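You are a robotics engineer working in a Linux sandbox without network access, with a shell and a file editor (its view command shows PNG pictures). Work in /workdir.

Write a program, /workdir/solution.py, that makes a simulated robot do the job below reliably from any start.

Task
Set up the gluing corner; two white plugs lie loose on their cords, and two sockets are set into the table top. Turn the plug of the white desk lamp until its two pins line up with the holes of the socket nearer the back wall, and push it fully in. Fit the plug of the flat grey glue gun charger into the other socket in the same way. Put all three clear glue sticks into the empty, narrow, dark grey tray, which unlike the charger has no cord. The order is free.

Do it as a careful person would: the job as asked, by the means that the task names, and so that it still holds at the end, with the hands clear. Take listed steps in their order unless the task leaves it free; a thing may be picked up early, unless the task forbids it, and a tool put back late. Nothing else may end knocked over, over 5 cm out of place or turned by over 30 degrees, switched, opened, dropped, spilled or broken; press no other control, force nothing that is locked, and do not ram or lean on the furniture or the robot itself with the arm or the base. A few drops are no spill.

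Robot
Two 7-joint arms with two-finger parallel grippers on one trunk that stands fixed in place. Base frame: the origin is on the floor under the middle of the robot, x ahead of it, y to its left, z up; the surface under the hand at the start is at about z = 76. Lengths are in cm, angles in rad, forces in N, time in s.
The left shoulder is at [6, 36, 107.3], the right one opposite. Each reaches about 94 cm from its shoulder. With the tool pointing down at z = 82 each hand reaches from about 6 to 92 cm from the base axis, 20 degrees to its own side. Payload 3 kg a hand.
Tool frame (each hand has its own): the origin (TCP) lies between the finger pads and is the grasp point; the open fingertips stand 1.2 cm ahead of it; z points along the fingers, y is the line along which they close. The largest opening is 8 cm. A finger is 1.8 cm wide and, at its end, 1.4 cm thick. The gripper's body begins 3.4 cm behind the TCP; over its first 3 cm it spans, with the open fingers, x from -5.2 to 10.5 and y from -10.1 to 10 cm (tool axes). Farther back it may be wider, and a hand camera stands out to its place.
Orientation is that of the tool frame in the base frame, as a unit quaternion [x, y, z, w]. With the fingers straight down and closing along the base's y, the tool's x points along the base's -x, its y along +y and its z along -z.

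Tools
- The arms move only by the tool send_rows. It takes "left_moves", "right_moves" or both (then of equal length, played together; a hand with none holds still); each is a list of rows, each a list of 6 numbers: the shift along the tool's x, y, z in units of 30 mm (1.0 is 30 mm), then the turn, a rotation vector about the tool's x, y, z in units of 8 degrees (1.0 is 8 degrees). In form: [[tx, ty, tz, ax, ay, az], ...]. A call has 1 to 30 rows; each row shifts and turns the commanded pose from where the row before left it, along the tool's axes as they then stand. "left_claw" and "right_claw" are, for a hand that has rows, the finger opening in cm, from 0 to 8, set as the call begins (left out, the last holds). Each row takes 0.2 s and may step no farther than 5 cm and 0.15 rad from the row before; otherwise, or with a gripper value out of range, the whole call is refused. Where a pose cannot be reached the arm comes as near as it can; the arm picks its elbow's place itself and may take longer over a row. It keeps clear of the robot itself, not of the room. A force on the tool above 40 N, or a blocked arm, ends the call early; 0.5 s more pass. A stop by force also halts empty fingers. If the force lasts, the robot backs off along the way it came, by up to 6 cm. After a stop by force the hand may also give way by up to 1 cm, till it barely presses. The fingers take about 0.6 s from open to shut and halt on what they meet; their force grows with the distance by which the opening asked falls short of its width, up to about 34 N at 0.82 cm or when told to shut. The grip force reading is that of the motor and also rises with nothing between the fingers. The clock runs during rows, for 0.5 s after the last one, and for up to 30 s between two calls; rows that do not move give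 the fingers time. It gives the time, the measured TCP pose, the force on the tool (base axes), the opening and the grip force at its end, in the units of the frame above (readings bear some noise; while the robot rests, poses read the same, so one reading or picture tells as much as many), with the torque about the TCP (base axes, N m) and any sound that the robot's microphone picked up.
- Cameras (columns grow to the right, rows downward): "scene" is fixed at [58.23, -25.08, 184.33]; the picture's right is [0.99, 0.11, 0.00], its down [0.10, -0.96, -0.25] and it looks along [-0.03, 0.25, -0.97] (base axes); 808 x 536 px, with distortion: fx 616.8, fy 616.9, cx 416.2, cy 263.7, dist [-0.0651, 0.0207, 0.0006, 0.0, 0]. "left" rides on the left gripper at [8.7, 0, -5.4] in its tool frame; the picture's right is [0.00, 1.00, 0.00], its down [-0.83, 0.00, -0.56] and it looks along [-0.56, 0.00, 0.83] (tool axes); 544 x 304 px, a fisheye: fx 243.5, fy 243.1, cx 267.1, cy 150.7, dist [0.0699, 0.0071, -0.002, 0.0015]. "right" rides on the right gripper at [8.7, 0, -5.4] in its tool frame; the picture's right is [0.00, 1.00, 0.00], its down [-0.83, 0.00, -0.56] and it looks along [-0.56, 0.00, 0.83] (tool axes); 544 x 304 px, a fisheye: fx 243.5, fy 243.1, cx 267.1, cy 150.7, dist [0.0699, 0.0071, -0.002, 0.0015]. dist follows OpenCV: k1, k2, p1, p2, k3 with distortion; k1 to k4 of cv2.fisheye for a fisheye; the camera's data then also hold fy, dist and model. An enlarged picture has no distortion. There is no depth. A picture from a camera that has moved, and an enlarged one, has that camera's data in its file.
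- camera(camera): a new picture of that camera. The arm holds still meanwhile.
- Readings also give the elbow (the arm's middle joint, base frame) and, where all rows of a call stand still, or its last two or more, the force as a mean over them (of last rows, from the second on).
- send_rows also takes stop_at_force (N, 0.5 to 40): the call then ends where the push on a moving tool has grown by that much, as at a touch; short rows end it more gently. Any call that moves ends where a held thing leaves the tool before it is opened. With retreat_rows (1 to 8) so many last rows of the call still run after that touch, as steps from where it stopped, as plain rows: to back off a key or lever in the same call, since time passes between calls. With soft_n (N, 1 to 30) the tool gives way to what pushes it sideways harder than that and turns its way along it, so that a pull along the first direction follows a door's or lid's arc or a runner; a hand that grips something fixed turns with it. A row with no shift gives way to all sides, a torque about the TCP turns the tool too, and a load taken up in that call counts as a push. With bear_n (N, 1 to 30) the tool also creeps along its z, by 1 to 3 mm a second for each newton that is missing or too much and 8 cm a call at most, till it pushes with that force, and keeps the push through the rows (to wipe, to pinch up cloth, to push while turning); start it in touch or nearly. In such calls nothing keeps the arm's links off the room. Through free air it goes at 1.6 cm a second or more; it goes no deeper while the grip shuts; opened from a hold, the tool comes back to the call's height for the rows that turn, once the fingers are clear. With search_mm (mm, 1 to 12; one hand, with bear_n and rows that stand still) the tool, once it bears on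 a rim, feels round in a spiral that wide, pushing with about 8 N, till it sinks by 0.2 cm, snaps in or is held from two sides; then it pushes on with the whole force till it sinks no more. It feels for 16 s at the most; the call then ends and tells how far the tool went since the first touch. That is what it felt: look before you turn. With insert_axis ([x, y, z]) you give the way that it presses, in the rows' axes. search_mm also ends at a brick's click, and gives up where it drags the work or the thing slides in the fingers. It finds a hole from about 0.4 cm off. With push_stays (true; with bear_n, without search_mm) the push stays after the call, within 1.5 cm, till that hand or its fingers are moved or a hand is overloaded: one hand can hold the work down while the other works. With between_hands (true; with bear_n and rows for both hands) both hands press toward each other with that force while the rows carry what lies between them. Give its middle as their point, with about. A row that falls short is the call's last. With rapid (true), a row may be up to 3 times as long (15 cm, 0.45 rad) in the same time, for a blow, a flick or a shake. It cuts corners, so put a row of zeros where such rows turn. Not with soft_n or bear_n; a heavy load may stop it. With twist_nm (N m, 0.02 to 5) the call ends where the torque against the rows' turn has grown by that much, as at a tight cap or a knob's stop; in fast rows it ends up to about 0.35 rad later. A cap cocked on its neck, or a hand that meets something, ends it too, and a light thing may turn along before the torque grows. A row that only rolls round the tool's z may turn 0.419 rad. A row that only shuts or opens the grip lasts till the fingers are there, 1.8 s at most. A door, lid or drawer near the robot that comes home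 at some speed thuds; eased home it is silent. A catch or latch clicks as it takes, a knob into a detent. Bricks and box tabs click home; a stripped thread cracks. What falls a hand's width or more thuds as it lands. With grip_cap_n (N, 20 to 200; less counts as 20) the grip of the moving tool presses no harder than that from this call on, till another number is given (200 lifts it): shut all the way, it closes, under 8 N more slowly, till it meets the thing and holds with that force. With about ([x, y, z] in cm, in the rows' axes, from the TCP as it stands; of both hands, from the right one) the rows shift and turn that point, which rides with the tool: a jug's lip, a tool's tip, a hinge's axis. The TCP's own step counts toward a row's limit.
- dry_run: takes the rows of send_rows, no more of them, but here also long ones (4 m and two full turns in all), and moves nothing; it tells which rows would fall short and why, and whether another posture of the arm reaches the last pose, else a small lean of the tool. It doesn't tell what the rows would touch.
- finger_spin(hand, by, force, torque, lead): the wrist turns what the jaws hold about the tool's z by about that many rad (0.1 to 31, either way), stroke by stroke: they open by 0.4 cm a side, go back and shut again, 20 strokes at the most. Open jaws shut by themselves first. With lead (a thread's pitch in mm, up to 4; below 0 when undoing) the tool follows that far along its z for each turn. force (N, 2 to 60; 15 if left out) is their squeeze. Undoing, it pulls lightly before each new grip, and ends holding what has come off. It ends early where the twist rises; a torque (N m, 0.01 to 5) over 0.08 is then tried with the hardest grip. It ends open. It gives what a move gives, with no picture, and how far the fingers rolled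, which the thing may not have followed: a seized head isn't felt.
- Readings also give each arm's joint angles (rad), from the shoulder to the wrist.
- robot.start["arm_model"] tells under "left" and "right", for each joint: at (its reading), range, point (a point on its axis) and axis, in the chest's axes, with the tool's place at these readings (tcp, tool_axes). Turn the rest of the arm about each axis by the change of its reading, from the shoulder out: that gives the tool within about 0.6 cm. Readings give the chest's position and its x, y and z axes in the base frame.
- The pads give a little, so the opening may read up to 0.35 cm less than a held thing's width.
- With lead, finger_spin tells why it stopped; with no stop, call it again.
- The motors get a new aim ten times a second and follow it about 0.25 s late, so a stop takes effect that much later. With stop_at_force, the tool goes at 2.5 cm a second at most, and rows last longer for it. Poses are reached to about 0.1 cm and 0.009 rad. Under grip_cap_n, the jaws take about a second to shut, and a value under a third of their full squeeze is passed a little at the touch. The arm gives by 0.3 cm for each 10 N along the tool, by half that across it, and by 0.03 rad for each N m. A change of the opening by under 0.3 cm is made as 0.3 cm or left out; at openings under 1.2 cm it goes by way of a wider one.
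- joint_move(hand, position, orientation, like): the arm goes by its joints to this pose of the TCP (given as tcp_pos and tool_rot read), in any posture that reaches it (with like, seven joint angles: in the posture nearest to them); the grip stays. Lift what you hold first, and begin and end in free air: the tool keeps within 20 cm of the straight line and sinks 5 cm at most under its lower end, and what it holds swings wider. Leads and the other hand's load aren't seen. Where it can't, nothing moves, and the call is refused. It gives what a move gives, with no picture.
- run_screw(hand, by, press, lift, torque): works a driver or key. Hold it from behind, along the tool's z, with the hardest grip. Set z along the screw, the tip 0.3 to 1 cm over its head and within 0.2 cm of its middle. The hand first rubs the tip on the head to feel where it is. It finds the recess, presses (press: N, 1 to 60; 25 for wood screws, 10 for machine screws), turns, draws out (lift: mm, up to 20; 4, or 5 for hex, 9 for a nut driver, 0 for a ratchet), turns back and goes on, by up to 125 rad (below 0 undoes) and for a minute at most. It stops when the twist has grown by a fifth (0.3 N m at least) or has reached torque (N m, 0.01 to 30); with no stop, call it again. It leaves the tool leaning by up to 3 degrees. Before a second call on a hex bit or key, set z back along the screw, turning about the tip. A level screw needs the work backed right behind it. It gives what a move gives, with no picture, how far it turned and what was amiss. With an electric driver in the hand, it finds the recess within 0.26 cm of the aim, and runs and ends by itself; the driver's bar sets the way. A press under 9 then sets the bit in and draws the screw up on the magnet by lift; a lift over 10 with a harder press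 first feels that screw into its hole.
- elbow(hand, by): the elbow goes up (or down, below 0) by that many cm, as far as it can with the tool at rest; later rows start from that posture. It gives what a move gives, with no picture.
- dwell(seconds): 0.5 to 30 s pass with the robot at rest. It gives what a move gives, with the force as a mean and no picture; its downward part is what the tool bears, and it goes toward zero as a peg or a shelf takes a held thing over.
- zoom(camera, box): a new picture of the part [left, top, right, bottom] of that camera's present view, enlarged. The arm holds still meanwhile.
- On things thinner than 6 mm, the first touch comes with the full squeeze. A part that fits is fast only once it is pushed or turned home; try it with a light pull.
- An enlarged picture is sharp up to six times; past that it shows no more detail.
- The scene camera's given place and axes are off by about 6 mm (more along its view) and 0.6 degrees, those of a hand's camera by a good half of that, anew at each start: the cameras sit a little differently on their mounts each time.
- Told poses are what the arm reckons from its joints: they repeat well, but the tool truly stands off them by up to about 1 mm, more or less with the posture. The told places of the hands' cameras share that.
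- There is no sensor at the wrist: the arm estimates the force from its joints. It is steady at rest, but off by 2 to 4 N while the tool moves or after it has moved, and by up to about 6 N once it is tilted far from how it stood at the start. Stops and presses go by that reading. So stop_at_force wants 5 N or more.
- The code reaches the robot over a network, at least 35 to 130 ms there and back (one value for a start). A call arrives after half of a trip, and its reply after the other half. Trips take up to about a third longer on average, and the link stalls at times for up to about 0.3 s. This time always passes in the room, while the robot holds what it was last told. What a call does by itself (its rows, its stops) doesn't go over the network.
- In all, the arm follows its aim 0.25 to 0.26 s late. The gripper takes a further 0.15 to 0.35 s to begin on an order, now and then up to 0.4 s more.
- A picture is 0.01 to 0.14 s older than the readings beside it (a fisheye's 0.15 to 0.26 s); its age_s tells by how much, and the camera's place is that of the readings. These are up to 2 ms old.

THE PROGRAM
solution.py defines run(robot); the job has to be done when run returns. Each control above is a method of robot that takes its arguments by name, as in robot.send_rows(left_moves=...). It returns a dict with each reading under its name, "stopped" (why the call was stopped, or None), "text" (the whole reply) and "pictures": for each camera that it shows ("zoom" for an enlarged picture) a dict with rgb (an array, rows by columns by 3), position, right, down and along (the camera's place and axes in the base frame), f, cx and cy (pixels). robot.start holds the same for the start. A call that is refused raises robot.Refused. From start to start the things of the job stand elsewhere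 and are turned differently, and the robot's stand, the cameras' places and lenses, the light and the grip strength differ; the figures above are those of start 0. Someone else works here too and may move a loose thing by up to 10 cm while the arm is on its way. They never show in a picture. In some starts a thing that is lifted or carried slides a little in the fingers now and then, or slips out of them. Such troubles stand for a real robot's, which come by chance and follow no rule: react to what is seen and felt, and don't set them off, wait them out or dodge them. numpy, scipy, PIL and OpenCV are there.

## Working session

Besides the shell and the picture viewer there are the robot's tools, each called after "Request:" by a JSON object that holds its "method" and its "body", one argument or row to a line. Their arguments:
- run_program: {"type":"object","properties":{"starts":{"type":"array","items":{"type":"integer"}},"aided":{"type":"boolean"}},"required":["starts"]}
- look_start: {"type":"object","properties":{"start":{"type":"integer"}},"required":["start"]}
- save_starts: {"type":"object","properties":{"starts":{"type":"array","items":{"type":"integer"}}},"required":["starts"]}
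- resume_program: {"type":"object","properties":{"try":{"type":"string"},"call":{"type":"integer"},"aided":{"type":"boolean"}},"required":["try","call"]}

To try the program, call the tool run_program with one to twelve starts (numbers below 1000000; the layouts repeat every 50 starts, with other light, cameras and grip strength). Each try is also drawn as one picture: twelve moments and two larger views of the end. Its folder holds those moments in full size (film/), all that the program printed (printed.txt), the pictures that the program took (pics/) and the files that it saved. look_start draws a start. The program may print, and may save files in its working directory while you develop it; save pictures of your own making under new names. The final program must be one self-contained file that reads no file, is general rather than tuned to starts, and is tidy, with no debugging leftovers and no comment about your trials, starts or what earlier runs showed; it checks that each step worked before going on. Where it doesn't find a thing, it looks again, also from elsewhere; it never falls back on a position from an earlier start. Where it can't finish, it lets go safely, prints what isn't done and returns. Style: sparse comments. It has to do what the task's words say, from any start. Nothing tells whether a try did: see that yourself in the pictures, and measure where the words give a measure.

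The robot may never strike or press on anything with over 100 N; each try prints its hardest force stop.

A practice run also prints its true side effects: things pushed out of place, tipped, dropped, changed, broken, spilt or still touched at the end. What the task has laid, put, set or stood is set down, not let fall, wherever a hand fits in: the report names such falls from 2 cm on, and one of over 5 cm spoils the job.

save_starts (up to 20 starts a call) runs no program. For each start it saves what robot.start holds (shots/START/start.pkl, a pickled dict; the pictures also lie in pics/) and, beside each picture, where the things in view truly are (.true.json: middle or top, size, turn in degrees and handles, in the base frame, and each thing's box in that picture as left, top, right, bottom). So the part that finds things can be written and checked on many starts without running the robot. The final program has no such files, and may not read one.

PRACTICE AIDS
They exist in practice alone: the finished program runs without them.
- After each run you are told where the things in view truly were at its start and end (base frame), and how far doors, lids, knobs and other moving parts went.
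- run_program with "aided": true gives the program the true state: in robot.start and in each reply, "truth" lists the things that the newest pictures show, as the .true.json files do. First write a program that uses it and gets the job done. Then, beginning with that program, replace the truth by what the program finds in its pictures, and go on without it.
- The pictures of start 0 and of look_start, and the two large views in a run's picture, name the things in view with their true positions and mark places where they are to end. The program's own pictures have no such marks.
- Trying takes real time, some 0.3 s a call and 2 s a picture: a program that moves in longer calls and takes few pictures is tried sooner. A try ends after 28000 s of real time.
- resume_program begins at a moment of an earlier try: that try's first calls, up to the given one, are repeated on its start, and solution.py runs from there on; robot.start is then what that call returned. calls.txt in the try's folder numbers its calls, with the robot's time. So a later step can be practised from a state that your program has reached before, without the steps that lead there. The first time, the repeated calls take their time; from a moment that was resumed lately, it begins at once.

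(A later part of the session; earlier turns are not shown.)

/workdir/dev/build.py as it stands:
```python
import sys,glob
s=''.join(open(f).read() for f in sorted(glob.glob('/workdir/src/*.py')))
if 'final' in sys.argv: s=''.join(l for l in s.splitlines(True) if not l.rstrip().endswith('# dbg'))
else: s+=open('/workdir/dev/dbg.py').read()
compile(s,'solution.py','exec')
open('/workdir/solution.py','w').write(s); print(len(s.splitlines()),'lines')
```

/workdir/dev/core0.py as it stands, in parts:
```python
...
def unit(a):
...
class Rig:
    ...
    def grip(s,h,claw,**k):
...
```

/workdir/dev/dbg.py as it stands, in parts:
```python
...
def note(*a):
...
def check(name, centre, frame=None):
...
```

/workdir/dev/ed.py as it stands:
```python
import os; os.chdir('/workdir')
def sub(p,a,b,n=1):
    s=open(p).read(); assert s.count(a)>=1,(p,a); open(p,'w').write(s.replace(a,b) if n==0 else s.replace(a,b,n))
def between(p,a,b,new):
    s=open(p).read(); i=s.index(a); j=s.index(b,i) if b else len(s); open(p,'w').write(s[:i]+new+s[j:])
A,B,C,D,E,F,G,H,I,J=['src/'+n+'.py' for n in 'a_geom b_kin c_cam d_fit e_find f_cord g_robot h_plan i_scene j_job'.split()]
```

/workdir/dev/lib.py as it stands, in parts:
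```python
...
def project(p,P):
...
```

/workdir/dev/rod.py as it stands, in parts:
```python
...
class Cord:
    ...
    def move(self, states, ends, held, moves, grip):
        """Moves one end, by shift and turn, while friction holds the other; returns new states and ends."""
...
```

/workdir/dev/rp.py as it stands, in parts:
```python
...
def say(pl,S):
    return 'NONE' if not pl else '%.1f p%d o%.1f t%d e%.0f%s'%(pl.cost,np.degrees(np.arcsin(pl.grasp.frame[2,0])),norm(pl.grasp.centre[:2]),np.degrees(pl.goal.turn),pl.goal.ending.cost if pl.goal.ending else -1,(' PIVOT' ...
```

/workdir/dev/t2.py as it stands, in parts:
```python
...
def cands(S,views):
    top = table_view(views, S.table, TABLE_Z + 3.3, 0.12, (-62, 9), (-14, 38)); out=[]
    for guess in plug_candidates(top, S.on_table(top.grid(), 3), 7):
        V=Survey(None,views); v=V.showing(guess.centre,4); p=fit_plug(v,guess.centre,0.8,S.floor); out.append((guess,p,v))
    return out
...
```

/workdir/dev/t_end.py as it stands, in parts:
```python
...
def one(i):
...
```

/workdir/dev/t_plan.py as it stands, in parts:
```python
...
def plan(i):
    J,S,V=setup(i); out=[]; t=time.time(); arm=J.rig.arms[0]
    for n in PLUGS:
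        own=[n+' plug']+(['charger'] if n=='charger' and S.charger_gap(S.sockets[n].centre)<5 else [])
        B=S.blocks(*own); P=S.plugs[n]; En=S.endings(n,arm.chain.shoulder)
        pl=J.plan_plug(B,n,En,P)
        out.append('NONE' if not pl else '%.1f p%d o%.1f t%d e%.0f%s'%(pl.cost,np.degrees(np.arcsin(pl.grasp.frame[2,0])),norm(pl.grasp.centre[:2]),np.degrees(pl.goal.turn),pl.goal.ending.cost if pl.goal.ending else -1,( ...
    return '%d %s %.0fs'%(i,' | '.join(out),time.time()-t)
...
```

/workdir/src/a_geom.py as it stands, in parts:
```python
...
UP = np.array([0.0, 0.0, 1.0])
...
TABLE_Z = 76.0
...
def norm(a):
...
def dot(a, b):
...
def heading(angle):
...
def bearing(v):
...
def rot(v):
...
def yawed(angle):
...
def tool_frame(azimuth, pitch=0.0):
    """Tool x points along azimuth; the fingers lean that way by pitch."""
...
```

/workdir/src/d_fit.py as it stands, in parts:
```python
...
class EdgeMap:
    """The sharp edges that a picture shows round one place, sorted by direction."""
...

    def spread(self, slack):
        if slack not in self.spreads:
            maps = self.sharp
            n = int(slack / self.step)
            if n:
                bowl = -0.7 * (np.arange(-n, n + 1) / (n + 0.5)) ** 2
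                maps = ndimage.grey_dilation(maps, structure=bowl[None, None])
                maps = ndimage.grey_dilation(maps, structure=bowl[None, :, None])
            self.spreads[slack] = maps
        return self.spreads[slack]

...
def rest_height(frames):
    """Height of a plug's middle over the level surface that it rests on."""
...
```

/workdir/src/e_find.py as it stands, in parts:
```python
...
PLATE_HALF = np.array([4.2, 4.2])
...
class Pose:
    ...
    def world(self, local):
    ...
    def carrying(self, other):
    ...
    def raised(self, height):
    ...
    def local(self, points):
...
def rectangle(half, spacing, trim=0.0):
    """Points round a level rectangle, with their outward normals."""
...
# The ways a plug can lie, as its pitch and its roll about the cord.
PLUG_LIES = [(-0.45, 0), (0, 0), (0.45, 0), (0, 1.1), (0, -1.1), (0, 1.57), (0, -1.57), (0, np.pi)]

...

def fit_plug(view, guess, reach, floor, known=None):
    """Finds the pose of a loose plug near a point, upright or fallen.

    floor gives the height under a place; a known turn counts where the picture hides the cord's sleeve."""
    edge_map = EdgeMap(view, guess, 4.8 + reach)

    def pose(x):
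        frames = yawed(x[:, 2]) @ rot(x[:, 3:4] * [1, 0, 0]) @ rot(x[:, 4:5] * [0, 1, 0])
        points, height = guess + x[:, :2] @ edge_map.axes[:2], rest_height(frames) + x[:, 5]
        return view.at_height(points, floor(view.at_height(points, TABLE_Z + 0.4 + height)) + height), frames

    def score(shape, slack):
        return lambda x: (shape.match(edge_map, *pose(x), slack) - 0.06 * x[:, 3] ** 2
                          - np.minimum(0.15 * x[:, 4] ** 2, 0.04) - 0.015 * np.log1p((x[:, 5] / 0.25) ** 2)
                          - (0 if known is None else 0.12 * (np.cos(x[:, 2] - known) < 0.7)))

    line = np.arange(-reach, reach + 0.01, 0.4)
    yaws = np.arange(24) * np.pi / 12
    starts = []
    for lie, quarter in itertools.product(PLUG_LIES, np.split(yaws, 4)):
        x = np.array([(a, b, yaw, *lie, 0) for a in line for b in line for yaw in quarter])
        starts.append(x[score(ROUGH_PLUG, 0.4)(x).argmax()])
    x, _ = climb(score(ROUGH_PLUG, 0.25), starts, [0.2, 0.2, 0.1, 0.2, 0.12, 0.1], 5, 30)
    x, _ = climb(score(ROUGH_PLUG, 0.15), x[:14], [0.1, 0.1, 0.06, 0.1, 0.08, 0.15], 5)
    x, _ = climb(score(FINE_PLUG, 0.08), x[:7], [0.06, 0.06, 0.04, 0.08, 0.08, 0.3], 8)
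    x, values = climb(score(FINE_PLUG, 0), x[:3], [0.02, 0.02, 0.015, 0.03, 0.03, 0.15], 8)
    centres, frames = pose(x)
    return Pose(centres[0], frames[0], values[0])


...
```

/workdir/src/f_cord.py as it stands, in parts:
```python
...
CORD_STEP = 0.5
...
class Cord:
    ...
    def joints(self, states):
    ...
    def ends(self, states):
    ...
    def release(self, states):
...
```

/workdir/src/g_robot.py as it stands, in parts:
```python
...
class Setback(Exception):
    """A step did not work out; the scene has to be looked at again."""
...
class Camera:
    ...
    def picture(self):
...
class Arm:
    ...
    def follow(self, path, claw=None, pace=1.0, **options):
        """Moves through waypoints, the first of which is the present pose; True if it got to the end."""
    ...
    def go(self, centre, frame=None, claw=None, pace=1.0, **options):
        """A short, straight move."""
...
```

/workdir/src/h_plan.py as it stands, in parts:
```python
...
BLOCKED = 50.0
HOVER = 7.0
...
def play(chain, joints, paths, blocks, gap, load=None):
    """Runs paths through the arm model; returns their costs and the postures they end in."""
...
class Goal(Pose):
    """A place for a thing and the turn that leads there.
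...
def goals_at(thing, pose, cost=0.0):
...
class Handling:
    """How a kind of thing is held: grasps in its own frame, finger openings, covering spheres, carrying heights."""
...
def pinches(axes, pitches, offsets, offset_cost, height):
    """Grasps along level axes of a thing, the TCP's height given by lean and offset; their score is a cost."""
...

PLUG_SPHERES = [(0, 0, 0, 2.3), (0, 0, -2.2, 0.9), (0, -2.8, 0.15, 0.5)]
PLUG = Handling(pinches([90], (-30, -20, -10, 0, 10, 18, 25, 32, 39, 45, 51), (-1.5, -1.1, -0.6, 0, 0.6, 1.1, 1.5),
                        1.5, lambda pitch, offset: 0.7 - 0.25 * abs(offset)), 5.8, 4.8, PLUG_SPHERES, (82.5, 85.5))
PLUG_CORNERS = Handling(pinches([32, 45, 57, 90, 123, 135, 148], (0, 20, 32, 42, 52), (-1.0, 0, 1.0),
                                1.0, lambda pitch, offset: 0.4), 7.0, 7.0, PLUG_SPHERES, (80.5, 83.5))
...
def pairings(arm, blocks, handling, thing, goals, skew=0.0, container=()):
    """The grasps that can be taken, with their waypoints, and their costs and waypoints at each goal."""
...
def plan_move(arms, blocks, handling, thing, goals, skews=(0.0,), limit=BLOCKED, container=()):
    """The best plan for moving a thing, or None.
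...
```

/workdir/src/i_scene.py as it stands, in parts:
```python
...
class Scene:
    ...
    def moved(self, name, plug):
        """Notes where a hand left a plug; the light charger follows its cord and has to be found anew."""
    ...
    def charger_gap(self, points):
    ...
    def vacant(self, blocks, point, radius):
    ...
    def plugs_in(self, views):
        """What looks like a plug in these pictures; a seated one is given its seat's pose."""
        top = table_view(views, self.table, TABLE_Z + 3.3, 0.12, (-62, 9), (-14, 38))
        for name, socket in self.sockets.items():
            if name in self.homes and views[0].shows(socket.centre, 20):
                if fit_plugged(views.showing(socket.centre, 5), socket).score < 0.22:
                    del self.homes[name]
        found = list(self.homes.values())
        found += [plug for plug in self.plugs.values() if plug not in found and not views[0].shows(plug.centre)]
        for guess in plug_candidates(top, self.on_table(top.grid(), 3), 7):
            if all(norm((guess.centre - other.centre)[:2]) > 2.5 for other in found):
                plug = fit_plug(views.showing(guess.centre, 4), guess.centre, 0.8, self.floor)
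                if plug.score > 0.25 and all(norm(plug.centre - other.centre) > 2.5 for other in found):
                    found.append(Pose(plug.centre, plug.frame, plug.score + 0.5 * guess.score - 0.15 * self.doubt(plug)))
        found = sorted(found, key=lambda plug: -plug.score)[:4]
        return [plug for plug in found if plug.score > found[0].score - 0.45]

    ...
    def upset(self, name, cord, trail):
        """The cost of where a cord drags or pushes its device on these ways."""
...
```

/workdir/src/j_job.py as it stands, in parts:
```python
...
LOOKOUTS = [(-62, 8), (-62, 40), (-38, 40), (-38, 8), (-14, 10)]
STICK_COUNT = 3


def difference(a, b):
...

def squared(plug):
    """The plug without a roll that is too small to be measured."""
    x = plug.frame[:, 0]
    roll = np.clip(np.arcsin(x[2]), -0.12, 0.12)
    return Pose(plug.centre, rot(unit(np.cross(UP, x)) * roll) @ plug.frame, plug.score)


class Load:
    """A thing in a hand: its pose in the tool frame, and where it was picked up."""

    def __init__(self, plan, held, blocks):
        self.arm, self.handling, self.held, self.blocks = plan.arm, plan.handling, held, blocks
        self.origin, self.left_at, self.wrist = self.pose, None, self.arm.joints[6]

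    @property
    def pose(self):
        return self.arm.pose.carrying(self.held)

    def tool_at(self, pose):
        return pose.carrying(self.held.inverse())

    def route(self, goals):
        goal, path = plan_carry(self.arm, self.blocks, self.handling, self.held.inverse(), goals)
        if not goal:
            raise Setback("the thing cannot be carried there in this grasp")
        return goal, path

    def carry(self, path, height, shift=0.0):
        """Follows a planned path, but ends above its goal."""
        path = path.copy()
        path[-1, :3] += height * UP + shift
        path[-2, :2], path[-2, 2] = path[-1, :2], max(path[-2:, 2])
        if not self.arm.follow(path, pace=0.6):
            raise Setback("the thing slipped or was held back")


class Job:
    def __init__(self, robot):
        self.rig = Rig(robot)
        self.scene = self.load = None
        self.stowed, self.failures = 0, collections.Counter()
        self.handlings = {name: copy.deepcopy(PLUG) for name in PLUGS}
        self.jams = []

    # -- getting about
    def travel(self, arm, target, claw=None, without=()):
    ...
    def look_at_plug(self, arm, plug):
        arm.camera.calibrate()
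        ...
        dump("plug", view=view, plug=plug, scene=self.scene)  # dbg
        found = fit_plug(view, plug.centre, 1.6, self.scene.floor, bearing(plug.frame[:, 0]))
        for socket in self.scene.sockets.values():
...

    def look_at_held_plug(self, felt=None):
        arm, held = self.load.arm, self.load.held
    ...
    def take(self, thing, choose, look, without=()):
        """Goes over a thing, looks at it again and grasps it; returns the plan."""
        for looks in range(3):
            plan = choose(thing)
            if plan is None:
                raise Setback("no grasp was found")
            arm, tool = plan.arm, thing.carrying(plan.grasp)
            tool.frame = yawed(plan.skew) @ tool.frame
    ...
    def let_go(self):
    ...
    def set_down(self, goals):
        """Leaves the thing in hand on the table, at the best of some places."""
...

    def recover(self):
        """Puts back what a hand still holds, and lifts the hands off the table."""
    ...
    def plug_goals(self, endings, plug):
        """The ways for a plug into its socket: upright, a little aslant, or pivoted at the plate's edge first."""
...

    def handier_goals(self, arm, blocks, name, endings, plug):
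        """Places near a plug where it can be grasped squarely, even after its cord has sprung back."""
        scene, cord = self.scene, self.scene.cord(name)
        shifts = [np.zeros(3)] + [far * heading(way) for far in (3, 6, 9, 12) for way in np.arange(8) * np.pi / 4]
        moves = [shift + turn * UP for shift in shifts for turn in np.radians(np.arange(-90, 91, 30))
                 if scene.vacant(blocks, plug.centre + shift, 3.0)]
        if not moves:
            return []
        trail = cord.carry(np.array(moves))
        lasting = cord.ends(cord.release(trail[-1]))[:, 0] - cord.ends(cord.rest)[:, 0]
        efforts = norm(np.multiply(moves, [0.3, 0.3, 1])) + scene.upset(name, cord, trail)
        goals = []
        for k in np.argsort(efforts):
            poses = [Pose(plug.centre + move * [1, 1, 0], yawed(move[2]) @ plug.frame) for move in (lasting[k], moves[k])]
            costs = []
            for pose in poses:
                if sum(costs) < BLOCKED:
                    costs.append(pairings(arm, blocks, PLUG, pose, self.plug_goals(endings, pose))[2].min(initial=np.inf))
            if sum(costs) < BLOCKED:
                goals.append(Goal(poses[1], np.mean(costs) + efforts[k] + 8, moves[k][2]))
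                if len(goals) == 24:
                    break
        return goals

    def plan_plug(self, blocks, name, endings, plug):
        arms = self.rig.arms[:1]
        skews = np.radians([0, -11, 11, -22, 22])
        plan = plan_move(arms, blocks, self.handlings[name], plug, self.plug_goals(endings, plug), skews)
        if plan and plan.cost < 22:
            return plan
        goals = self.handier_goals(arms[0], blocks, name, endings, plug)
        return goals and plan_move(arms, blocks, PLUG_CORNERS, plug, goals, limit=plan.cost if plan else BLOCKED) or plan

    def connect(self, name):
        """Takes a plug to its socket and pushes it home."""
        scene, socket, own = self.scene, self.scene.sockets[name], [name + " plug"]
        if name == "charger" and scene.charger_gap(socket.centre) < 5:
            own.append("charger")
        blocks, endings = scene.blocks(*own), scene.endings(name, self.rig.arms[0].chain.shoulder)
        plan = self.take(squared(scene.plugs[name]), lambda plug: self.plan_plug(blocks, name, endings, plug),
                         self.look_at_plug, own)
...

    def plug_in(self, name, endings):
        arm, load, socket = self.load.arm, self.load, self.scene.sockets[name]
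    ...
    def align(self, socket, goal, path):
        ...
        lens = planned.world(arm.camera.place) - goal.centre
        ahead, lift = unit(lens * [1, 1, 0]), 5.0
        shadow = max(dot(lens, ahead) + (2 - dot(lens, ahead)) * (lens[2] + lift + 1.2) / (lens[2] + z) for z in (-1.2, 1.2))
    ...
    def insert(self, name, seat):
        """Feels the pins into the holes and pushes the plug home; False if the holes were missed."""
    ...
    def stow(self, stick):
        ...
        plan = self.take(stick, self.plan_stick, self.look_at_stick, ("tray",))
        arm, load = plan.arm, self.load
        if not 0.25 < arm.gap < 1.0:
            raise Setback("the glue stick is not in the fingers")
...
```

```bash
cd /workdir && cp -r src dev/src_bak_025 && python3 - <<'E'
import sys; sys.path.insert(0,'dev')
from ed import *
# --- carry with a checked shift
between(J,'    def carry(self, path, height','class Job:','''    def carry(self, path, height, shift=(0, 0, 0)):
        """Follows a planned path, but ends above its goal, and shifted if there is room for that."""
        arm, paths = self.arm, np.array([path, path])
        paths[:, -1, :3] += height * UP + np.outer([1, 0], shift)
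        paths[:, -2, :2], paths[:, -2, 2] = paths[:, -1, :2], paths[:, -2:, 2].max(1)
        (cost,), _ = play(arm.chain, arm.joints[None], paths[:1], self.blocks, arm.gap)
        if not arm.follow(paths[int(cost >= BLOCKED)], pace=0.6):
            raise Setback("the thing slipped or was held back")


''')
sub(J,'''ahead, lift = unit(lens * [1, 1, 0]), 5.0''','''ahead, lift = unit(planned.frame[:, 0] * [1, 1, 0]), 5.0''')
# --- socket edges do not count as a plug's
sub(D,'''    def spread(self, slack):''','''    def discount(self, points):
        """Lets the edges through these points, which belong to something else, count for little."""
        mask = np.zeros(self.seen.shape, np.uint8)
        for column, row in np.clip(self.project(points), -99, 9999):
            cv2.circle(mask, (int(column), int(row)), int(0.25 / self.step), 1, -1)
        self.sharp = np.where(mask, np.minimum(self.sharp, 0.2), self.sharp)

    def spread(self, slack):''')
sub(E,'def fit_plug(view, guess, reach, floor, known=None):','def fit_plug(view, guess, reach, scene, known=None):')
sub(E,'''    floor gives the height under a place; a known turn counts where the picture hides the cord's sleeve."""
    edge_map = EdgeMap(view, guess, 4.8 + reach)
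''','''    A known turn counts where the picture hides the cord's sleeve."""
    edge_map, floor = EdgeMap(view, guess, 4.8 + reach), scene.floor
    for socket in scene.sockets.values():
        edge_map.discount(socket.world(np.r_[rectangle(PLATE_HALF, 0.2)[0], 2.5 * heading(np.arange(0, 6.3, 0.1))]))
''')
sub(E,'PLUG_LIES = [(-0.45, 0), (0, 0)','PLUG_LIES = [(-0.75, 0), (-0.4, 0), (0, 0)')
sub(I,'guess.centre, 0.8, self.floor)','guess.centre, 0.8, self)')
sub(J,'1.6, self.scene.floor, bearing','1.6, self.scene, bearing')
# --- fetch grasps
between(H,'PLUG_CORNERS = ','STICK = ','''PLUG_CORNERS = Handling(pinches([32, 45, 57, 90, 123, 135, 148], FAR_LEANS, (-1.0, 0, 1.0), 1.0, lambda *_: 0.4)
                        + [grasp for grasp in pinches([-15, 0, 15, 75, 90, 105], FAR_LEANS[2:], (-2.6, -2.1, 2.1, 2.6),
                                                      0.3, lambda *_: 0.5) if dot(grasp.centre, grasp.frame[:, 2]) < 0],
                        6.6, 6.6, PLUG_SPHERES, (80.5, 83.5))
PLUG_FALLEN = Handling([Pose(np.zeros(3), rot([0, side * roll, 0])).carrying(grasp) for side in (-1, 1)
                        for roll, offsets in ((0.4, [0]), (0.6, [0]), (0.75, [0]), (0.9, [0]), (1.57, [-1.3, 1.3]))
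                        for grasp in pinches([75, 90, 105], (-20, *FAR_LEANS), offsets, 1.0, lambda *_: 0.5)],
                       5.6, 5.0, PLUG_SPHERES[:1], (81.5, 84.5))
CORD = Handling(pinches([-30, 0, 30], FAR_LEANS, [0], 0.0, lambda *_: 0.0), 3.6, 3.0, [(0, 0, 0, 0.3)], (80.0,))
''')
sub(H,'PLUG_SPHERES = ','FAR_LEANS = (0, 20, 32, 42, 52)\nPLUG_SPHERES = ')
between(J,'def squared(plug):','class Load:','''def roll_of(plug):
    """How far a plug is rolled about its cord."""
    return np.arctan2(-plug.frame[2, 0], plug.frame[2, 2])


def righted(plug, most=0.12):
    """The plug rolled back toward upright, by default only by what is too small to be measured."""
    return Pose(plug.centre, plug.frame @ rot([0, -np.clip(roll_of(plug), -most, most), 0]), plug.score)


''')
sub(J,'squared(','righted(',0)
between(J,'    def handier_goals','    def plug_in','''    def handier_goals(self, arm, blocks, name, endings, plug):
        """Places near a plug where it can be grasped squarely even after its cord has sprung back, or else nearer ones."""
        scene, cord, frame = self.scene, self.scene.cord(name), righted(plug, np.pi).frame
        shifts = [np.zeros(3)] + [far * heading(way) for far in (3, 6, 9, 12) for way in np.arange(8) * np.pi / 4]
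        moves = np.array([shift + turn * UP for shift in shifts for turn in np.radians(np.arange(-90, 91, 30))
                          if scene.vacant(blocks, plug.centre + shift, 3.0)])
        if not len(moves):
            return []

        def standing(move, frame):
            return Pose(np.r_[plug.centre[:2] + move[:2], TABLE_Z + rest_height(frame)], yawed(move[2]) @ frame)

        def cost_from(move):
            pose = standing(move, frame)
            return pairings(arm, blocks, PLUG, pose, self.plug_goals(endings, pose))[2].min(initial=np.inf)

        trail = cord.carry(moves)
        lasting = cord.ends(cord.release(trail[-1]))[:, 0] - cord.ends(cord.rest)[:, 0]
        efforts = norm(moves * [0.3, 0.3, 1]) + scene.upset(name, cord, trail) + 8 + 3 * self.fetches[name]
        out = (plug.centre - arm.chain.shoulder)[:2]
        gains = norm(out) - np.maximum(norm(out + lasting[:, :2]), EASY_REACH)
        costs = {k: efforts[k] + 24 - 1.5 * gains[k] for k in np.argsort(efforts - 1.5 * gains)[:8] if gains[k] > 1.5}
        handy = ((k, cost_from(lasting[k])) for k in np.argsort(efforts))
        for k, cost in itertools.islice(((k, cost) for k, cost in handy if cost < BLOCKED), 24):
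            costs[k] = efforts[k] + (cost + min(cost_from(moves[k]), cost + 16)) / 2
        frames = [frame] + [righted(plug, most).frame for most in (0.5, 0.7, 0.9) if most < abs(roll_of(plug))]
        return [Goal(standing(moves[k], frame), cost + 8 * abs(frame[2, 0]), moves[k, 2])
                for k, cost in costs.items() for frame in frames]

    def plan_plug(self, blocks, name, endings, plug):
        arms = self.rig.arms[:1]
        skews = np.radians([0, -11, 11, -22, 22])
        plan = plan_move(arms, blocks, self.handlings[name], plug, self.plug_goals(endings, plug), skews)
        if plan and plan.cost < 22:
            return plan
        goals = self.handier_goals(arms[0], blocks, name, endings, plug)
        handling = PLUG_FALLEN if abs(roll_of(plug)) > 0.45 else PLUG_CORNERS
        return goals and plan_move(arms, blocks, handling, plug, goals, limit=plan.cost if plan else BLOCKED) or plan

    def tug(self, name, blocks):
        """Draws a plug that the fingers cannot take nearer by its cord."""
        scene, arm = self.scene, self.rig.arms[0]
        path, outlet, best = scene.cords[name], scene.outlet(name), None
        out = (scene.plugs[name].centre - arm.chain.shoulder) * [1, 1, 0]
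        shifts = [far * heading(way) for far in (4, 7, 10) for way in np.arange(16) * np.pi / 8]
        for k in range(1, len(path) - 12):
            bit, slack = Pose(path[k] + 1.4 * UP, yawed(bearing(path[k + 1] - path[k - 1]))), (len(path) - k) * CORD_STEP
            goals = [Goal(Pose(bit.centre + shift, bit.frame), 12 + 0.2 * k + norm(out + shift) - norm(out), 0.0)
                     for shift in shifts if norm(out + shift) < norm(out) - 2 and scene.vacant(blocks, bit.centre + shift, 1.5)
                     and (outlet is None or norm(bit.centre + shift - outlet) < slack - 1.5)]
            best = goals and plan_move([arm], blocks, CORD, bit, goals, limit=best.cost if best else BLOCKED) or best
            if best and best.goal in goals:
                tool, shift = bit.carrying(best.grasp), best.goal.centre - bit.centre
        if not best:
            raise Setback("neither the plug nor its cord can be reached")
        note("tug", scene.table.local(tool.centre), shift @ scene.table.frame, best.cost, np.degrees(tool.tilt))  # dbg
        self.travel(arm, tool.raised(HOVER), CORD.opening, [name + " plug"])
        for height in (2.6, 0.9, -0.7):
            arm.grip(CORD.opening)
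            arm.go(tool.centre + height * UP, pace=0.4, stop_at_force=10)
            arm.grip(0)
            arm.camera.picture(); note("pinch", height, arm.gap); check("lamp plug", scene.plugs[name].centre)  # dbg
            if arm.gap > 0.2:
                arm.go(arm.pose.centre + UP, pace=0.4)
                arm.go(arm.pose.centre + shift, pace=0.4, stop_at_force=12)
                arm.go(arm.pose.centre - UP, pace=0.4, stop_at_force=10)
                arm.camera.picture(); note("tugged", arm.gap); check("lamp plug", scene.plugs[name].centre, np.eye(3))  # dbg
                break
        arm.grip(CORD.release)
        arm.go(arm.pose.centre + HOVER * UP, pace=0.5)

    def connect(self, name):
        """Takes a plug to its socket and pushes it home, or else to a place from where that can be done."""
        scene, socket, own = self.scene, self.scene.sockets[name], [name + " plug"]
        if name == "charger" and scene.charger_gap(socket.centre) < 5:
            own.append("charger")
        blocks, endings = scene.blocks(*own), scene.endings(name, self.rig.arms[0].chain.shoulder)
        take = functools.partial(self.take, choose=functools.partial(self.plan_plug, blocks, name, endings),
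                                 look=self.look_at_plug, without=own)
        plan = take(righted(scene.plugs[name])) or take(self.inspect(scene.plugs[name]))
        load = self.load
        self.fetches[name] += not (plan and plan.goal.ending)
        if not plan:
            return self.tug(name, blocks)
        try:
            if plan.goal.ending:
                plan.grasp.score += 2
                self.plug_in(name, endings)
            else:
                self.set_down([plan.goal])
        except Setback:
            if self.load and norm((load.origin.centre - load.arm.chain.shoulder)[:2]) > EASY_REACH + 5:
                self.put_back(self.handier_goals(load.arm, blocks, name, endings, load.origin))
            raise
        finally:
            scene.moved(name, load.pose if self.load else load.left_at)

''')
sub(J,'''            if plan is None:
                raise Setback("no grasp was found")
''','''            if plan is None:
                return None
''')
sub(J,'''grasps it; returns the plan."""''','''grasps it; returns the plan, if there is one."""''')
sub(J,'''        arm, load = plan.arm, self.load
        if not 0.25''','''        if not plan:
            raise Setback("no grasp was found")
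        arm, load = plan.arm, self.load
        if not 0.25''')
between(J,'    def recover(self):','        self.load = None\n        for arm','''    def put_back(self, goals=()):
        """Sets down what the hand holds, where it was picked up or at one of these places near there."""
        load, arm = self.load, self.load.arm
        arm.grip(0)
        if arm.gap < 0.25:
            return
        home = min(goals_at(load.pose, load.origin), key=lambda goal: abs(arm.joints[6] - load.wrist - goal.turn))
        least = min((goal.cost for goal in goals), default=0)
        goals = [Goal(goal, goal.cost - least, goal.turn + home.turn) for goal in goals]
        if goals or norm(load.pose.centre - home.centre) > 0.5:
            try:
                return self.set_down([*goals, Goal(home, 20, home.turn)])
            except Setback:
                arm.go(arm.pose.centre + (home.centre - load.pose.centre)[2] * UP, pace=0.3, stop_at_force=10)
        self.let_go()

    def recover(self):
        """Puts back what a hand still holds, and lifts the hands off the table."""
        if self.load:
            self.put_back()
''')
sub(J,'''    def look_at_held_plug(''','''    def inspect(self, plug):
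        """Looks at a plug from the side."""
        arm = self.rig.arms[0]
        out = (plug.centre - arm.chain.shoulder) * [1, 1, 0]
        back = unit(out) * max(norm(out) - EASY_REACH + 6, 6)
        self.travel(arm, Pose(plug.centre - back + 12 * UP, tool_frame(bearing(-out), -0.2)), 6.0)
        return self.look_at_plug(arm, plug)

    def look_at_held_plug(''')
sub(J,'STICK_COUNT = 3\n','STICK_COUNT = 3\nEASY_REACH = 79.0\n')
sub(J,'''self.stowed, self.failures = 0, collections.Counter()''','''self.stowed, self.failures, self.fetches = 0, collections.Counter(), collections.Counter()''')
sub('dev/build.py',"else: s+=open('/workdir/dev/dbg.py').read()","""else: s+=open('/workdir/dev/dbg.py').read()
if 'nosticks' in sys.argv: s+='STICK_COUNT=0\\nScene.read_sticks=lambda *a,**k:None\\n'""")
sub('dev/t_plan.py','pl.handling is PLUG_CORNERS','not pl.goal.ending')
E
sed -n 16,38p src/e_find.py; cd dev; sed -i 's/0.8,S.floor/0.8,S/' t2.py; python3 t2.py | awk '$0~/fit 0.(2[5-9]|[3-9])/'; OMP_NUM_THREADS=1 python3 t_plan.py 1 2 8 9 11 29 32 49
```

```text
class Pose:
    def __init__(self, centre, frame, score=0.0):
        self.centre, self.frame, self.score = np.array(centre, float), frame, score

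    def world(self, local):
        return self.centre + np.asarray(local, float) @ self.frame.T

    def carrying(self, other):
        return Pose(self.world(other.centre), self.frame @ other.frame, other.score)

    def inverse(self):
        return Pose(self.local(np.zeros(3)), self.frame.T, self.score)

    def raised(self, height):
        return Pose(self.centre + height * UP, self.frame, self.score)

    def local(self, points):
        return (np.asarray(points, float) - self.centre) @ self.frame

    @property
    def tilt(self):
        return np.arccos(np.clip(self.frame[2, 2], -1, 1))

025_start429 2 [-16.7    6.51] g 0.91 fit 0.57 tilt 3 | err 0.5 true tilt 0
025_start429 2 [-3.5   0.85] g 0.65 fit 0.31 tilt 22 | err 0.6 true tilt 33
025_start429 2 [1.25 2.99] g 0.64 fit 0.30 tilt 20 | err 5.4 true tilt 33
025_start429 2 [ 1.27 -2.31] g 0.62 fit 0.28 tilt 21 | err 6.2 true tilt 33
025_start429 2 [-18.64  -2.19] g 0.56 fit 0.30 tilt 14 | err 8.7 true tilt 0
025_start429 3 [-19.81   0.22] g 0.88 fit 0.41 tilt 17 | err 1.8 true tilt 0
025_start429 3 [-3.51  0.85] g 0.65 fit 0.30 tilt 23 | err 0.6 true tilt 33
025_start429 3 [1.24 2.99] g 0.65 fit 0.30 tilt 20 | err 5.4 true tilt 33
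025_start429 3 [ 1.26 -2.32] g 0.62 fit 0.28 tilt 21 | err 6.2 true tilt 33
025_start418 2 [-19.92  -0.73] g 0.82 fit 0.37 tilt 6 | err 2.0 true tilt 1
025_start418 2 [-19.45  13.47] g 0.80 fit 0.40 tilt 67 | err 0.6 true tilt 56
025_start418 2 [ 3.83 30.93] g 0.68 fit 0.25 tilt 9 | err 28.5 true tilt 56
025_start418 2 [ 3.96 -6.68] g 0.59 fit 0.30 tilt 2 | err 24.5 true tilt 1
023_start306 2 [-23.14   6.62] g 0.90 fit 0.56 tilt 4 | err 0.1 true tilt 2
023_start306 2 [-7.59  2.63] g 0.70 fit 0.46 tilt 34 | err 0.3 true tilt 39
023_start306 3 [-19.57   0.55] g 0.87 fit 0.37 tilt 8 | err 2.2 true tilt 0
023_start306 3 [-6.55  9.56] g 0.60 fit 0.25 tilt 13 | err 7.2 true tilt 45
023_start306 3 [-6.08  2.23] g 0.55 fit 0.36 tilt 44 | err 0.6 true tilt 45
1 36.1 p51 o1.0 t0 e-1 FETCH [-13.  10.] | 0.5 p0 o0.0 t58 e0 2s
2 31.5 p42 o0.0 t29 e-1 FETCH [-4. 11.] | 1.4 p10 o0.0 t-11 e0 1s
8 9.5 p45 o0.6 t6 e0 skew 22 | 1.0 p32 o0.0 t-82 e0 1s
9 15.2 p51 o0.6 t-72 e2 skew -22 | 21.4 p0 o0.0 t-59 e-1 FETCH [-53.   5.] 16s
11 22.8 p42 o2.6 t0 e-1 FETCH [-6. 12.] | 1.4 p-29 o0.0 t165 e0 VIA 3s
29 23.7 p45 o1.1 t284 e10 skew -11 | 0.4 p-10 o0.0 t-11 e0 4s
32 NONE | 2.1 p18 o0.0 t-147 e0 VIA 1s
49 18.6 p51 o1.5 t-3 e4 | 0.5 p0 o0.0 t-81 e0 2s
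```

```bash
cd /workdir && python3 - <<'E'
import sys; sys.path.insert(0,'dev')
from ed import *
sub(E,'np.r_[rectangle(PLATE_HALF, 0.2)[0], 2.5 * heading(np.arange(0, 6.3, 0.1))]','rectangle(PLATE_HALF, 0.2)[0]')
sub(D,'int(0.25 / self.step), 1, -1','int(0.35 / self.step), 1, -1')
E
cd dev; python3 t2.py | awk '$0~/fit 0.(2[5-9]|[3-9])/'; cd ..; python3 dev/build.py nosticks
```

```text
025_start429 2 [-16.69   6.51] g 0.91 fit 0.56 tilt 4 | err 0.5 true tilt 0
025_start429 2 [-3.38  0.72] g 0.65 fit 0.32 tilt 30 | err 0.6 true tilt 33
025_start429 2 [1.25 3.  ] g 0.64 fit 0.30 tilt 21 | err 5.4 true tilt 33
025_start429 2 [ 1.25 -2.31] g 0.62 fit 0.28 tilt 21 | err 6.2 true tilt 33
025_start429 2 [-18.41  -2.04] g 0.56 fit 0.31 tilt 13 | err 8.6 true tilt 0
025_start429 3 [-20.28   0.24] g 0.88 fit 0.52 tilt 3 | err 1.8 true tilt 0
025_start429 3 [-3.39  0.73] g 0.65 fit 0.31 tilt 30 | err 0.7 true tilt 33
025_start429 3 [1.25 3.  ] g 0.65 fit 0.30 tilt 21 | err 5.4 true tilt 33
025_start429 3 [ 1.24 -2.31] g 0.62 fit 0.28 tilt 21 | err 6.2 true tilt 33
025_start418 2 [-19.96  -0.74] g 0.82 fit 0.45 tilt 11 | err 2.0 true tilt 1
025_start418 2 [-19.45  13.47] g 0.80 fit 0.40 tilt 67 | err 0.6 true tilt 56
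025_start418 2 [ 3.83 30.93] g 0.68 fit 0.25 tilt 9 | err 28.5 true tilt 56
025_start418 2 [ 3.94 -6.71] g 0.59 fit 0.29 tilt 5 | err 24.5 true tilt 1
025_start418 2 [-14.21   2.47] g 0.58 fit 0.25 tilt 16 | err 6.2 true tilt 1
023_start306 2 [-23.14   6.64] g 0.90 fit 0.53 tilt 10 | err 0.2 true tilt 2
023_start306 2 [-7.59  2.63] g 0.70 fit 0.46 tilt 34 | err 0.3 true tilt 39
023_start306 3 [-19.6    0.65] g 0.87 fit 0.49 tilt 14 | err 2.0 true tilt 0
023_start306 3 [-6.55  9.56] g 0.60 fit 0.25 tilt 13 | err 7.2 true tilt 45
023_start306 3 [-6.07  2.23] g 0.55 fit 0.34 tilt 44 | err 0.6 true tilt 45
2489 lines
```

Request:
{"method": "run_program", "body": {
  "starts": [432,411],
  "aided": true
}}

```text
start 432: the program ran to its end; ended at 614 s after 312 calls; force stops 0; side effects: none; picture: runs/028_start432/film.png
truly, at the start (base frame, cm): glue gun charger plug middle [84.4, -9.8, 78.1], turned 56.0 degrees; socket middle [73.9, -15.4, 75.8], turned -92.0 degrees; craft lamp plug middle [97.4, -6.0, 78.1], turned -68.0 degrees; socket middle [93.4, -16.0, 75.8], turned -92.0 degrees; hot glue stick middle [40.2, 8.0, 76.3], turned 5.0 degrees; glue stick tray top [29.7, 20.7, 76.2], turned -110.0 degrees; hot glue stick middle [46.2, -6.8, 76.3], turned -5.0 degrees; hot glue stick middle [38.9, 24.9, 76.3], turned -92.0 degrees; silicone glue mat middle [58.8, 27.6, 76.1], turned -89.0 degrees; lamp arm middle [86.0, 30.9, 117.2], turned to -60.0 degrees (shut -60.0, open 60.0); polishing cloth middle [70.6, -51.5, 88.3], its own corners [[58.2, -38.1, 88.3], [57.1, -63.0, 88.3], [82.3, -64.4, 88.3], [83.4, -39.5, 88.4]], 100% lying open; glue gun switch middle [38.8, 53.1, 89.1], slid to 0.0 (shut 0.0, open 0.7); spray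 paint button middle [91.3, -38.9, 104.4], slid to -0.0 (shut 0.0, open 0.2); silver spray paint middle [91.3, -38.9, 95.8], turned -92.0 degrees; glue gun charger middle [72.9, -1.7, 77.0], turned -36.0 degrees; cordless glue gun middle [38.7, 49.3, 82.4], turned -92.0 degrees
truly, at the end (base frame, cm): glue gun charger plug middle [73.9, -15.4, 77.2], turned -91.0 degrees; socket middle [73.9, -15.4, 75.8], turned -92.0 degrees; craft lamp plug middle [89.5, -9.0, 77.8], turned -97.0 degrees; socket middle [93.4, -16.0, 75.8], turned -92.0 degrees; hot glue stick middle [40.2, 8.0, 76.3], turned 5.0 degrees; glue stick tray top [29.7, 20.7, 76.2], turned -110.0 degrees; hot glue stick middle [46.2, -6.8, 76.3], turned -5.0 degrees; hot glue stick middle [38.9, 24.9, 76.3], turned -92.0 degrees; glue gun switch middle [38.8, 53.1, 89.1], slid to 0.0 (shut 0.0, open 0.7); cordless glue gun middle [38.7, 49.3, 82.4], turned -92.0 degrees; glue gun charger cord middle [71.5, -11.1, 77.2]; craft lamp cord middle [84.7, -5.6, 78.2]; glue gun charger middle [71.3, 1.9, 77.0], turned -67.0 degrees; craft lamp middle [90.3, 8.9, 95.9], turned -99.0 degrees; lamp key middle [85.5, 9.6, 78.0], slid to -0.0 (shut 0.0, open 0.2); spray paint button middle [91.3, -38.9, 104.4], slid to -0.0 (shut 0.0, open 0.2)
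truly, parts that move: lamp arm turns from -60 (shut) to 60 (open) degrees: -60 at the start, -60 to -59.9 on the way, -59.9 at the end; glue gun switch slides from 0 (shut) to 7 (open) mm: 0 at the start, 0 to 0 on the way, 0 at the end; spray paint button slides from 0 (shut) to 2 (open) mm: -0 at the start, -0 to -0 on the way, -0 at the end; lamp key slides from 0 (shut) to 2 (open) mm: -0 at the start, -0 to -0 on the way, -0 at the end; glue gun trigger slides from 0 (shut) to 8 (open) mm: -0 at the start, -0 to -0 on the way, -0 at the end
Setback (lamp): neither the plug nor its cord can be reached
Setback (lamp): the plug is not where it was
Setback (lamp): the plug is not where it was
Setback (lamp): the plug is not where it was
Setback (lamp): the plug is not where it was
Setback (lamp): the plug is not where it was
Not done: the lamp's plug is not in its socket

start 411: the program ran to its end; ended at 289 s after 166 calls; force stops 0; side effects: none; picture: runs/028_start411/film.png
truly, at the start (base frame, cm): glue gun charger plug middle [88.6, -23.1, 78.1], turned 55.0 degrees; socket middle [75.1, -31.7, 75.8], turned -140.0 degrees; craft lamp plug middle [97.7, -38.5, 78.1], turned 105.0 degrees; socket middle [87.7, -46.6, 75.8], turned -140.0 degrees; hot glue stick middle [92.6, 29.8, 76.3], turned 141.0 degrees; glue stick tray top [77.4, 14.1, 76.2], turned 21.0 degrees; hot glue stick middle [66.1, 5.1, 76.3], turned -159.0 degrees; hot glue stick middle [74.8, 32.3, 76.3], turned -51.0 degrees; polishing cloth middle [46.0, -53.2, 88.3], its own corners [[47.7, -34.9, 88.3], [28.4, -50.7, 88.3], [44.1, -70.4, 88.3], [63.4, -54.7, 88.4]], 100% lying open; glue gun charger middle [78.7, -40.6, 77.1], turned 52.0 degrees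; silver spray paint middle [69.1, -60.3, 95.8], turned -140.0 degrees; glue stick tray middle [77.4, 14.1, 76.9], turned 21.0 degrees; spray paint button middle [69.1, -60.3, 104.4], slid to -0.0 (shut 0.0, open 0.2); glue gun charger cord middle [88.9, -30.0, 77.3]; spray bottle trigger middle [60.6, -66.1, 110.5], turned to -0.0 degrees (shut 0.0, open 20.0); spray bottle middle [57.7, -68.5, 101.5], turned -140.0 degrees
truly, at the end (base frame, cm): glue gun charger plug middle [75.1, -31.7, 77.2], turned -140.0 degrees; socket middle [75.1, -31.7, 75.8], turned -140.0 degrees; craft lamp plug middle [87.7, -46.6, 77.2], turned 40.0 degrees; socket middle [87.7, -46.6, 75.8], turned -140.0 degrees; hot glue stick middle [92.6, 29.8, 76.3], turned 141.0 degrees; glue stick tray top [77.4, 14.1, 76.2], turned 21.0 degrees; hot glue stick middle [66.1, 5.1, 76.3], turned -159.0 degrees; hot glue stick middle [74.8, 32.3, 76.3], turned -51.0 degrees; polishing cloth middle [46.0, -53.2, 88.3], its own corners [[47.7, -34.9, 88.3], [28.4, -50.7, 88.3], [44.1, -70.4, 88.3], [63.4, -54.7, 88.4]], 100% lying open; spray bottle trigger middle [60.6, -66.1, 110.5], turned to -0.0 degrees (shut 0.0, open 20.0); spray paint button middle [69.1, -60.3, 104.4], slid to -0.0 (shut 0.0, open 0.2); spray bottle middle [57.7, -68.5, 101.5], turned -140.0 degrees; silver spray paint middle [69.1, -60.3, 95.8], turned -140.0 degrees
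truly, parts that move: spray paint button slides from 0 (shut) to 2 (open) mm: -0 at the start, -0 to -0 on the way, -0 at the end; spray bottle trigger turns from 0 (shut) to 20 (open) degrees: -0 at the start, -0 to -0 on the way, -0 at the end; top craft chest drawer slides from 0 (shut) to 343 (open) mm: 0 at the start, 0 to 0 on the way, 0 at the end; bottom left findings cabinet drawer slides from 0 (shut) to 125 (open) mm: 0 at the start, 0 to 0 on the way, 0 at the end; lamp key slides from 0 (shut) to 2 (open) mm: -0 at the start, -0 to -0 on the way, -0 at the end
Setback (lamp): the plug is not squarely in the fingers
```

```bash
cd /workdir && cat > dev/sl.sh <<'E'
#!/bin/bash
# sl.sh RUN : short log
f=$(ls -d /workdir/runs/$1*| head -1)/log.txt
grep "STEP\|SETBACK\|\] plan\|\] tug\|\] pinch\|TRUTH craft\|stopped\|leant\|\] pivoted\|\] pressed\|\] end \|plug seen${2:+\|$2}" $f | grep -v "stopped.*touch\|stopped.*stop_at" | sed 's/      TRUTH craft lamp plug/ T/; s/      TRUTH glue gun charger plug/ Tc/; s/stopped: stopped in//; s/(right hand): the force on the tool//; s/ [0-9]*s\]/]/; s/plan right/plan/' | cut -c1-120
E
chmod +x dev/sl.sh; dev/sl.sh 028_start411 | head -32; dev/sl.sh 028_start432 | head -60; cd dev; python3 fs.py 4 028_start432:0,2,3,4,5,6,7,8 028_start411:0,1,2,3
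```

```text
[18]  T err [0.05 0.07 0.05] z 78.10 yaw err -0.31 tilt 6.57 true 7
[18] STEP lamp
[18] plan 36.49 grasp [0.54 2.03 0.50] 52.00 skew 0.00 goal [-5.77 12.52 2.19] turn 0.00
[21] plug seen [-0.17 -0.26 -0.20] 0.60 8.19
[21]  T err [-0.18 -0.14 -0.14] z 78.10 yaw err -0.84 tilt 8.19 true 7
[21] plan 33.98 grasp [0.54 2.03 0.50] 52.00 skew 0.00 goal [-3.55 8.15 2.17] turn 0.00
[38]  T err [0.10 0.16 0.04] z 78.10 yaw err 0.16 tilt 1.90 true 4
[38] STEP lamp
[38] plan 24.01 grasp [0.54 0.84 0.40] 42.00 skew 0.00 goal [-5.60 9.78 2.20] turn 0.00
[40] plug seen [-0.17 -0.25 -0.15] 0.54 7.66
[40]  T err [-0.10 -0.18 -0.10] z 78.10 yaw err 0.70 tilt 7.66 true 4
[40] plan 24.34 grasp [0.54 0.84 0.40] 52.00 skew 0.00 goal [-5.52 9.50 2.18] turn 0.00
[57]  T err [0.07 0.17 0.16] z 78.10 yaw err 0.08 tilt 1.85 true 2
[57] STEP lamp
[57] plan 21.51 grasp [0.00 1.10 0.42] 39.00 skew -22.00 goal [0.26 -0.00 1.19] turn -76.18
[59] plug seen [-0.10 -0.29 0.04] 0.55 8.73
[59]  T err [-0.03 -0.24 0.21] z 78.10 yaw err 0.16 tilt 8.73 true 2
[59] plan 22.48 grasp [0.00 1.10 0.42] 39.00 skew -22.00 goal [0.26 -0.00 1.19] turn -75.68
[63]  T err [-0.10 -0.24 0.15] z 78.10 yaw err 0.21 tilt 4.38 true 3
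[64]     row 2 (right hand): the held thing left the tool; the commanded pose is now the measured one
[65] SETBACK the plug is not squarely in the fingers
[77]  T err [0.06 0.19 0.11] z 78.10 yaw err -0.18 tilt 0.81 true 2
[77] STEP charger
[77] plan 2.31 grasp [0.00 0.00 0.70] -30.00 skew 0.00 goal [-19.50 0.00 1.20] turn 165.22
[79] plug seen [0.44 -0.49 -0.32] 0.45 1.56
[79] plan 1.29 grasp [0.00 0.00 0.70] -30.00 skew 0.00 goal [-19.50 0.00 1.20] turn 165.24
[95]     row 7  changed by as much as was asked; the commanded pose now l
[96]     row 2 (right hand): it sank and bears again, or is held from two sides; the commanded pose is now t
[105] end 1.76 [7.85 -3.81 -1.79] True
[117]  T err [0.05 0.18 0.09] z 78.10 yaw err -0.06 tilt 0.91 true 2
[117] STEP lamp
[117] plan 29.96 grasp [0.71 0.71 0.40] 42.00 skew 0.00 goal [-1.75 7.96 2.20] turn -30.00
[17]  T err [0.31 0.31 -0.01] z 78.10 yaw err 1.70 tilt 21.31 true 2
[17] STEP lamp
[19] plug seen [0.10 -0.10 0.36] 0.45 2.00
[19]  T err [0.09 0.01 0.28] z 78.10 yaw err 1.03 tilt 2.00 true 2
[19] SETBACK neither the plug nor its cord can be reached
[28]  T err [0.44 0.35 -0.18] z 78.10 yaw err 1.89 tilt 27.30 true 2
[28] STEP charger
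[28] plan 3.13 grasp [0.00 0.60 0.55] 18.00 skew 0.00 goal [-19.50 -0.00 1.20] turn -147.65
[30] plug seen [0.01 -0.09 0.02] 0.49 1.98
[30] plan 1.80 grasp [0.00 0.00 0.70] 18.00 skew 0.00 goal [-19.50 -0.00 1.20] turn -147.43
[55] end 1.86 [7.58 2.38 4.74] True
[66]  T err [0.42 0.35 -0.16] z 78.10 yaw err 2.12 tilt 27.07 true 2
[66] STEP lamp
[68] plug seen [0.25 0.04 0.45] 0.43 4.68
[68]  T err [0.23 0.14 0.19] z 78.10 yaw err 0.34 tilt 4.68 true 2
[68] tug [-2.54 4.39 1.50] [-9.30 3.68 0.00] 10.90 138.00
[73] pinch 2.60 0.50
[73]  T err [-0.85 1.74 0.68] z 78.10
[77] tugged 0.50
[77]  T err [7.35 0.54 0.38] z 78.40 yaw err 97.00 tilt 0.00 true 30
[89]  T err [-0.04 0.07 0.07] z 78.10 yaw err -0.31 tilt 2.93 true 1
[89] STEP lamp
[91] plug seen [0.41 0.05 0.29] 0.39 1.74
[91]  T err [0.32 0.17 0.36] z 78.10 yaw err 1.27 tilt 1.74 true 1
[91] tug [-4.91 4.75 1.50] [-9.30 3.68 0.00] 8.01 148.00
[96] pinch 2.60 0.54
[96]  T err [-0.96 2.11 1.02] z 78.10
[100] tugged 0.50
[100]  T err [8.84 1.01 0.82] z 78.30 yaw err 126.00 tilt 0.00 true 29
[111]  T err [-0.02 0.09 -0.13] z 78.00 yaw err -0.06 tilt 61.00 true 62
[111] STEP lamp
[111] plan 30.25 grasp [0.34 0.00 0.37] 43.25 skew 0.00 goal [-6.19 7.13 2.27] turn 0.00
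[114] plug seen [-0.07 -0.13 0.16] 0.46 61.42
[114]  T err [-0.08 -0.05 0.04] z 78.00 yaw err -2.02 tilt 61.42 true 62
[114] plan 28.28 grasp [0.34 0.00 0.37] 43.25 skew 0.00 goal [-6.26 6.99 2.28] turn 0.00
[135] STEP lamp
[135] plan 5.58 grasp [-0.00 -0.60 0.55] 45.00 skew 0.00 goal [0.00 0.00 1.20] turn 181.18
[137] plug seen [0.42 0.02 0.02] 0.19 12.09
[137] SETBACK the plug is not where it was
[169] STEP lamp
[169] plan 10.72 grasp [-0.00 -0.60 0.55] 0.00 skew 0.00 goal [-6.39 0.00 1.99] turn 179.27
[171] plug seen [-0.05 0.05 0.84] 0.24 5.12
[171]  T err [-0.63 -7.03 1.00] z 77.80 yaw err -176.37 tilt 5.12 true 74
[171] SETBACK the plug is not where it was
[209] STEP lamp
[209] plan 8.38 grasp [-0.00 -0.60 0.55] 0.00 skew 0.00 goal [-6.39 0.00 1.99] turn 66.51
[211] plug seen [1.11 -0.15 -0.33] 0.26 23.27
[211] SETBACK the plug is not where it was
[241] STEP lamp
[241] plan 5.50 grasp [0.00 0.60 0.55] 39.00 skew 0.00 goal [-0.26 0.00 1.19] turn -20.37
[243] plug seen [0.88 1.86 -1.19] 0.19 96.50
[243]  T err [-1.78 7.46 0.37] z 77.80 yaw err -59.16 tilt 96.50 true 74
[243] SETBACK the plug is not where it was
[276] STEP lamp
[276] plan 6.27 grasp [-0.00 -0.60 0.55] 45.00 skew 0.00 goal [0.00 0.00 1.20] turn 67.58
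[278] plug seen [1.08 2.62 -1.33] 0.18 88.20
[278] SETBACK the plug is not where it was
```

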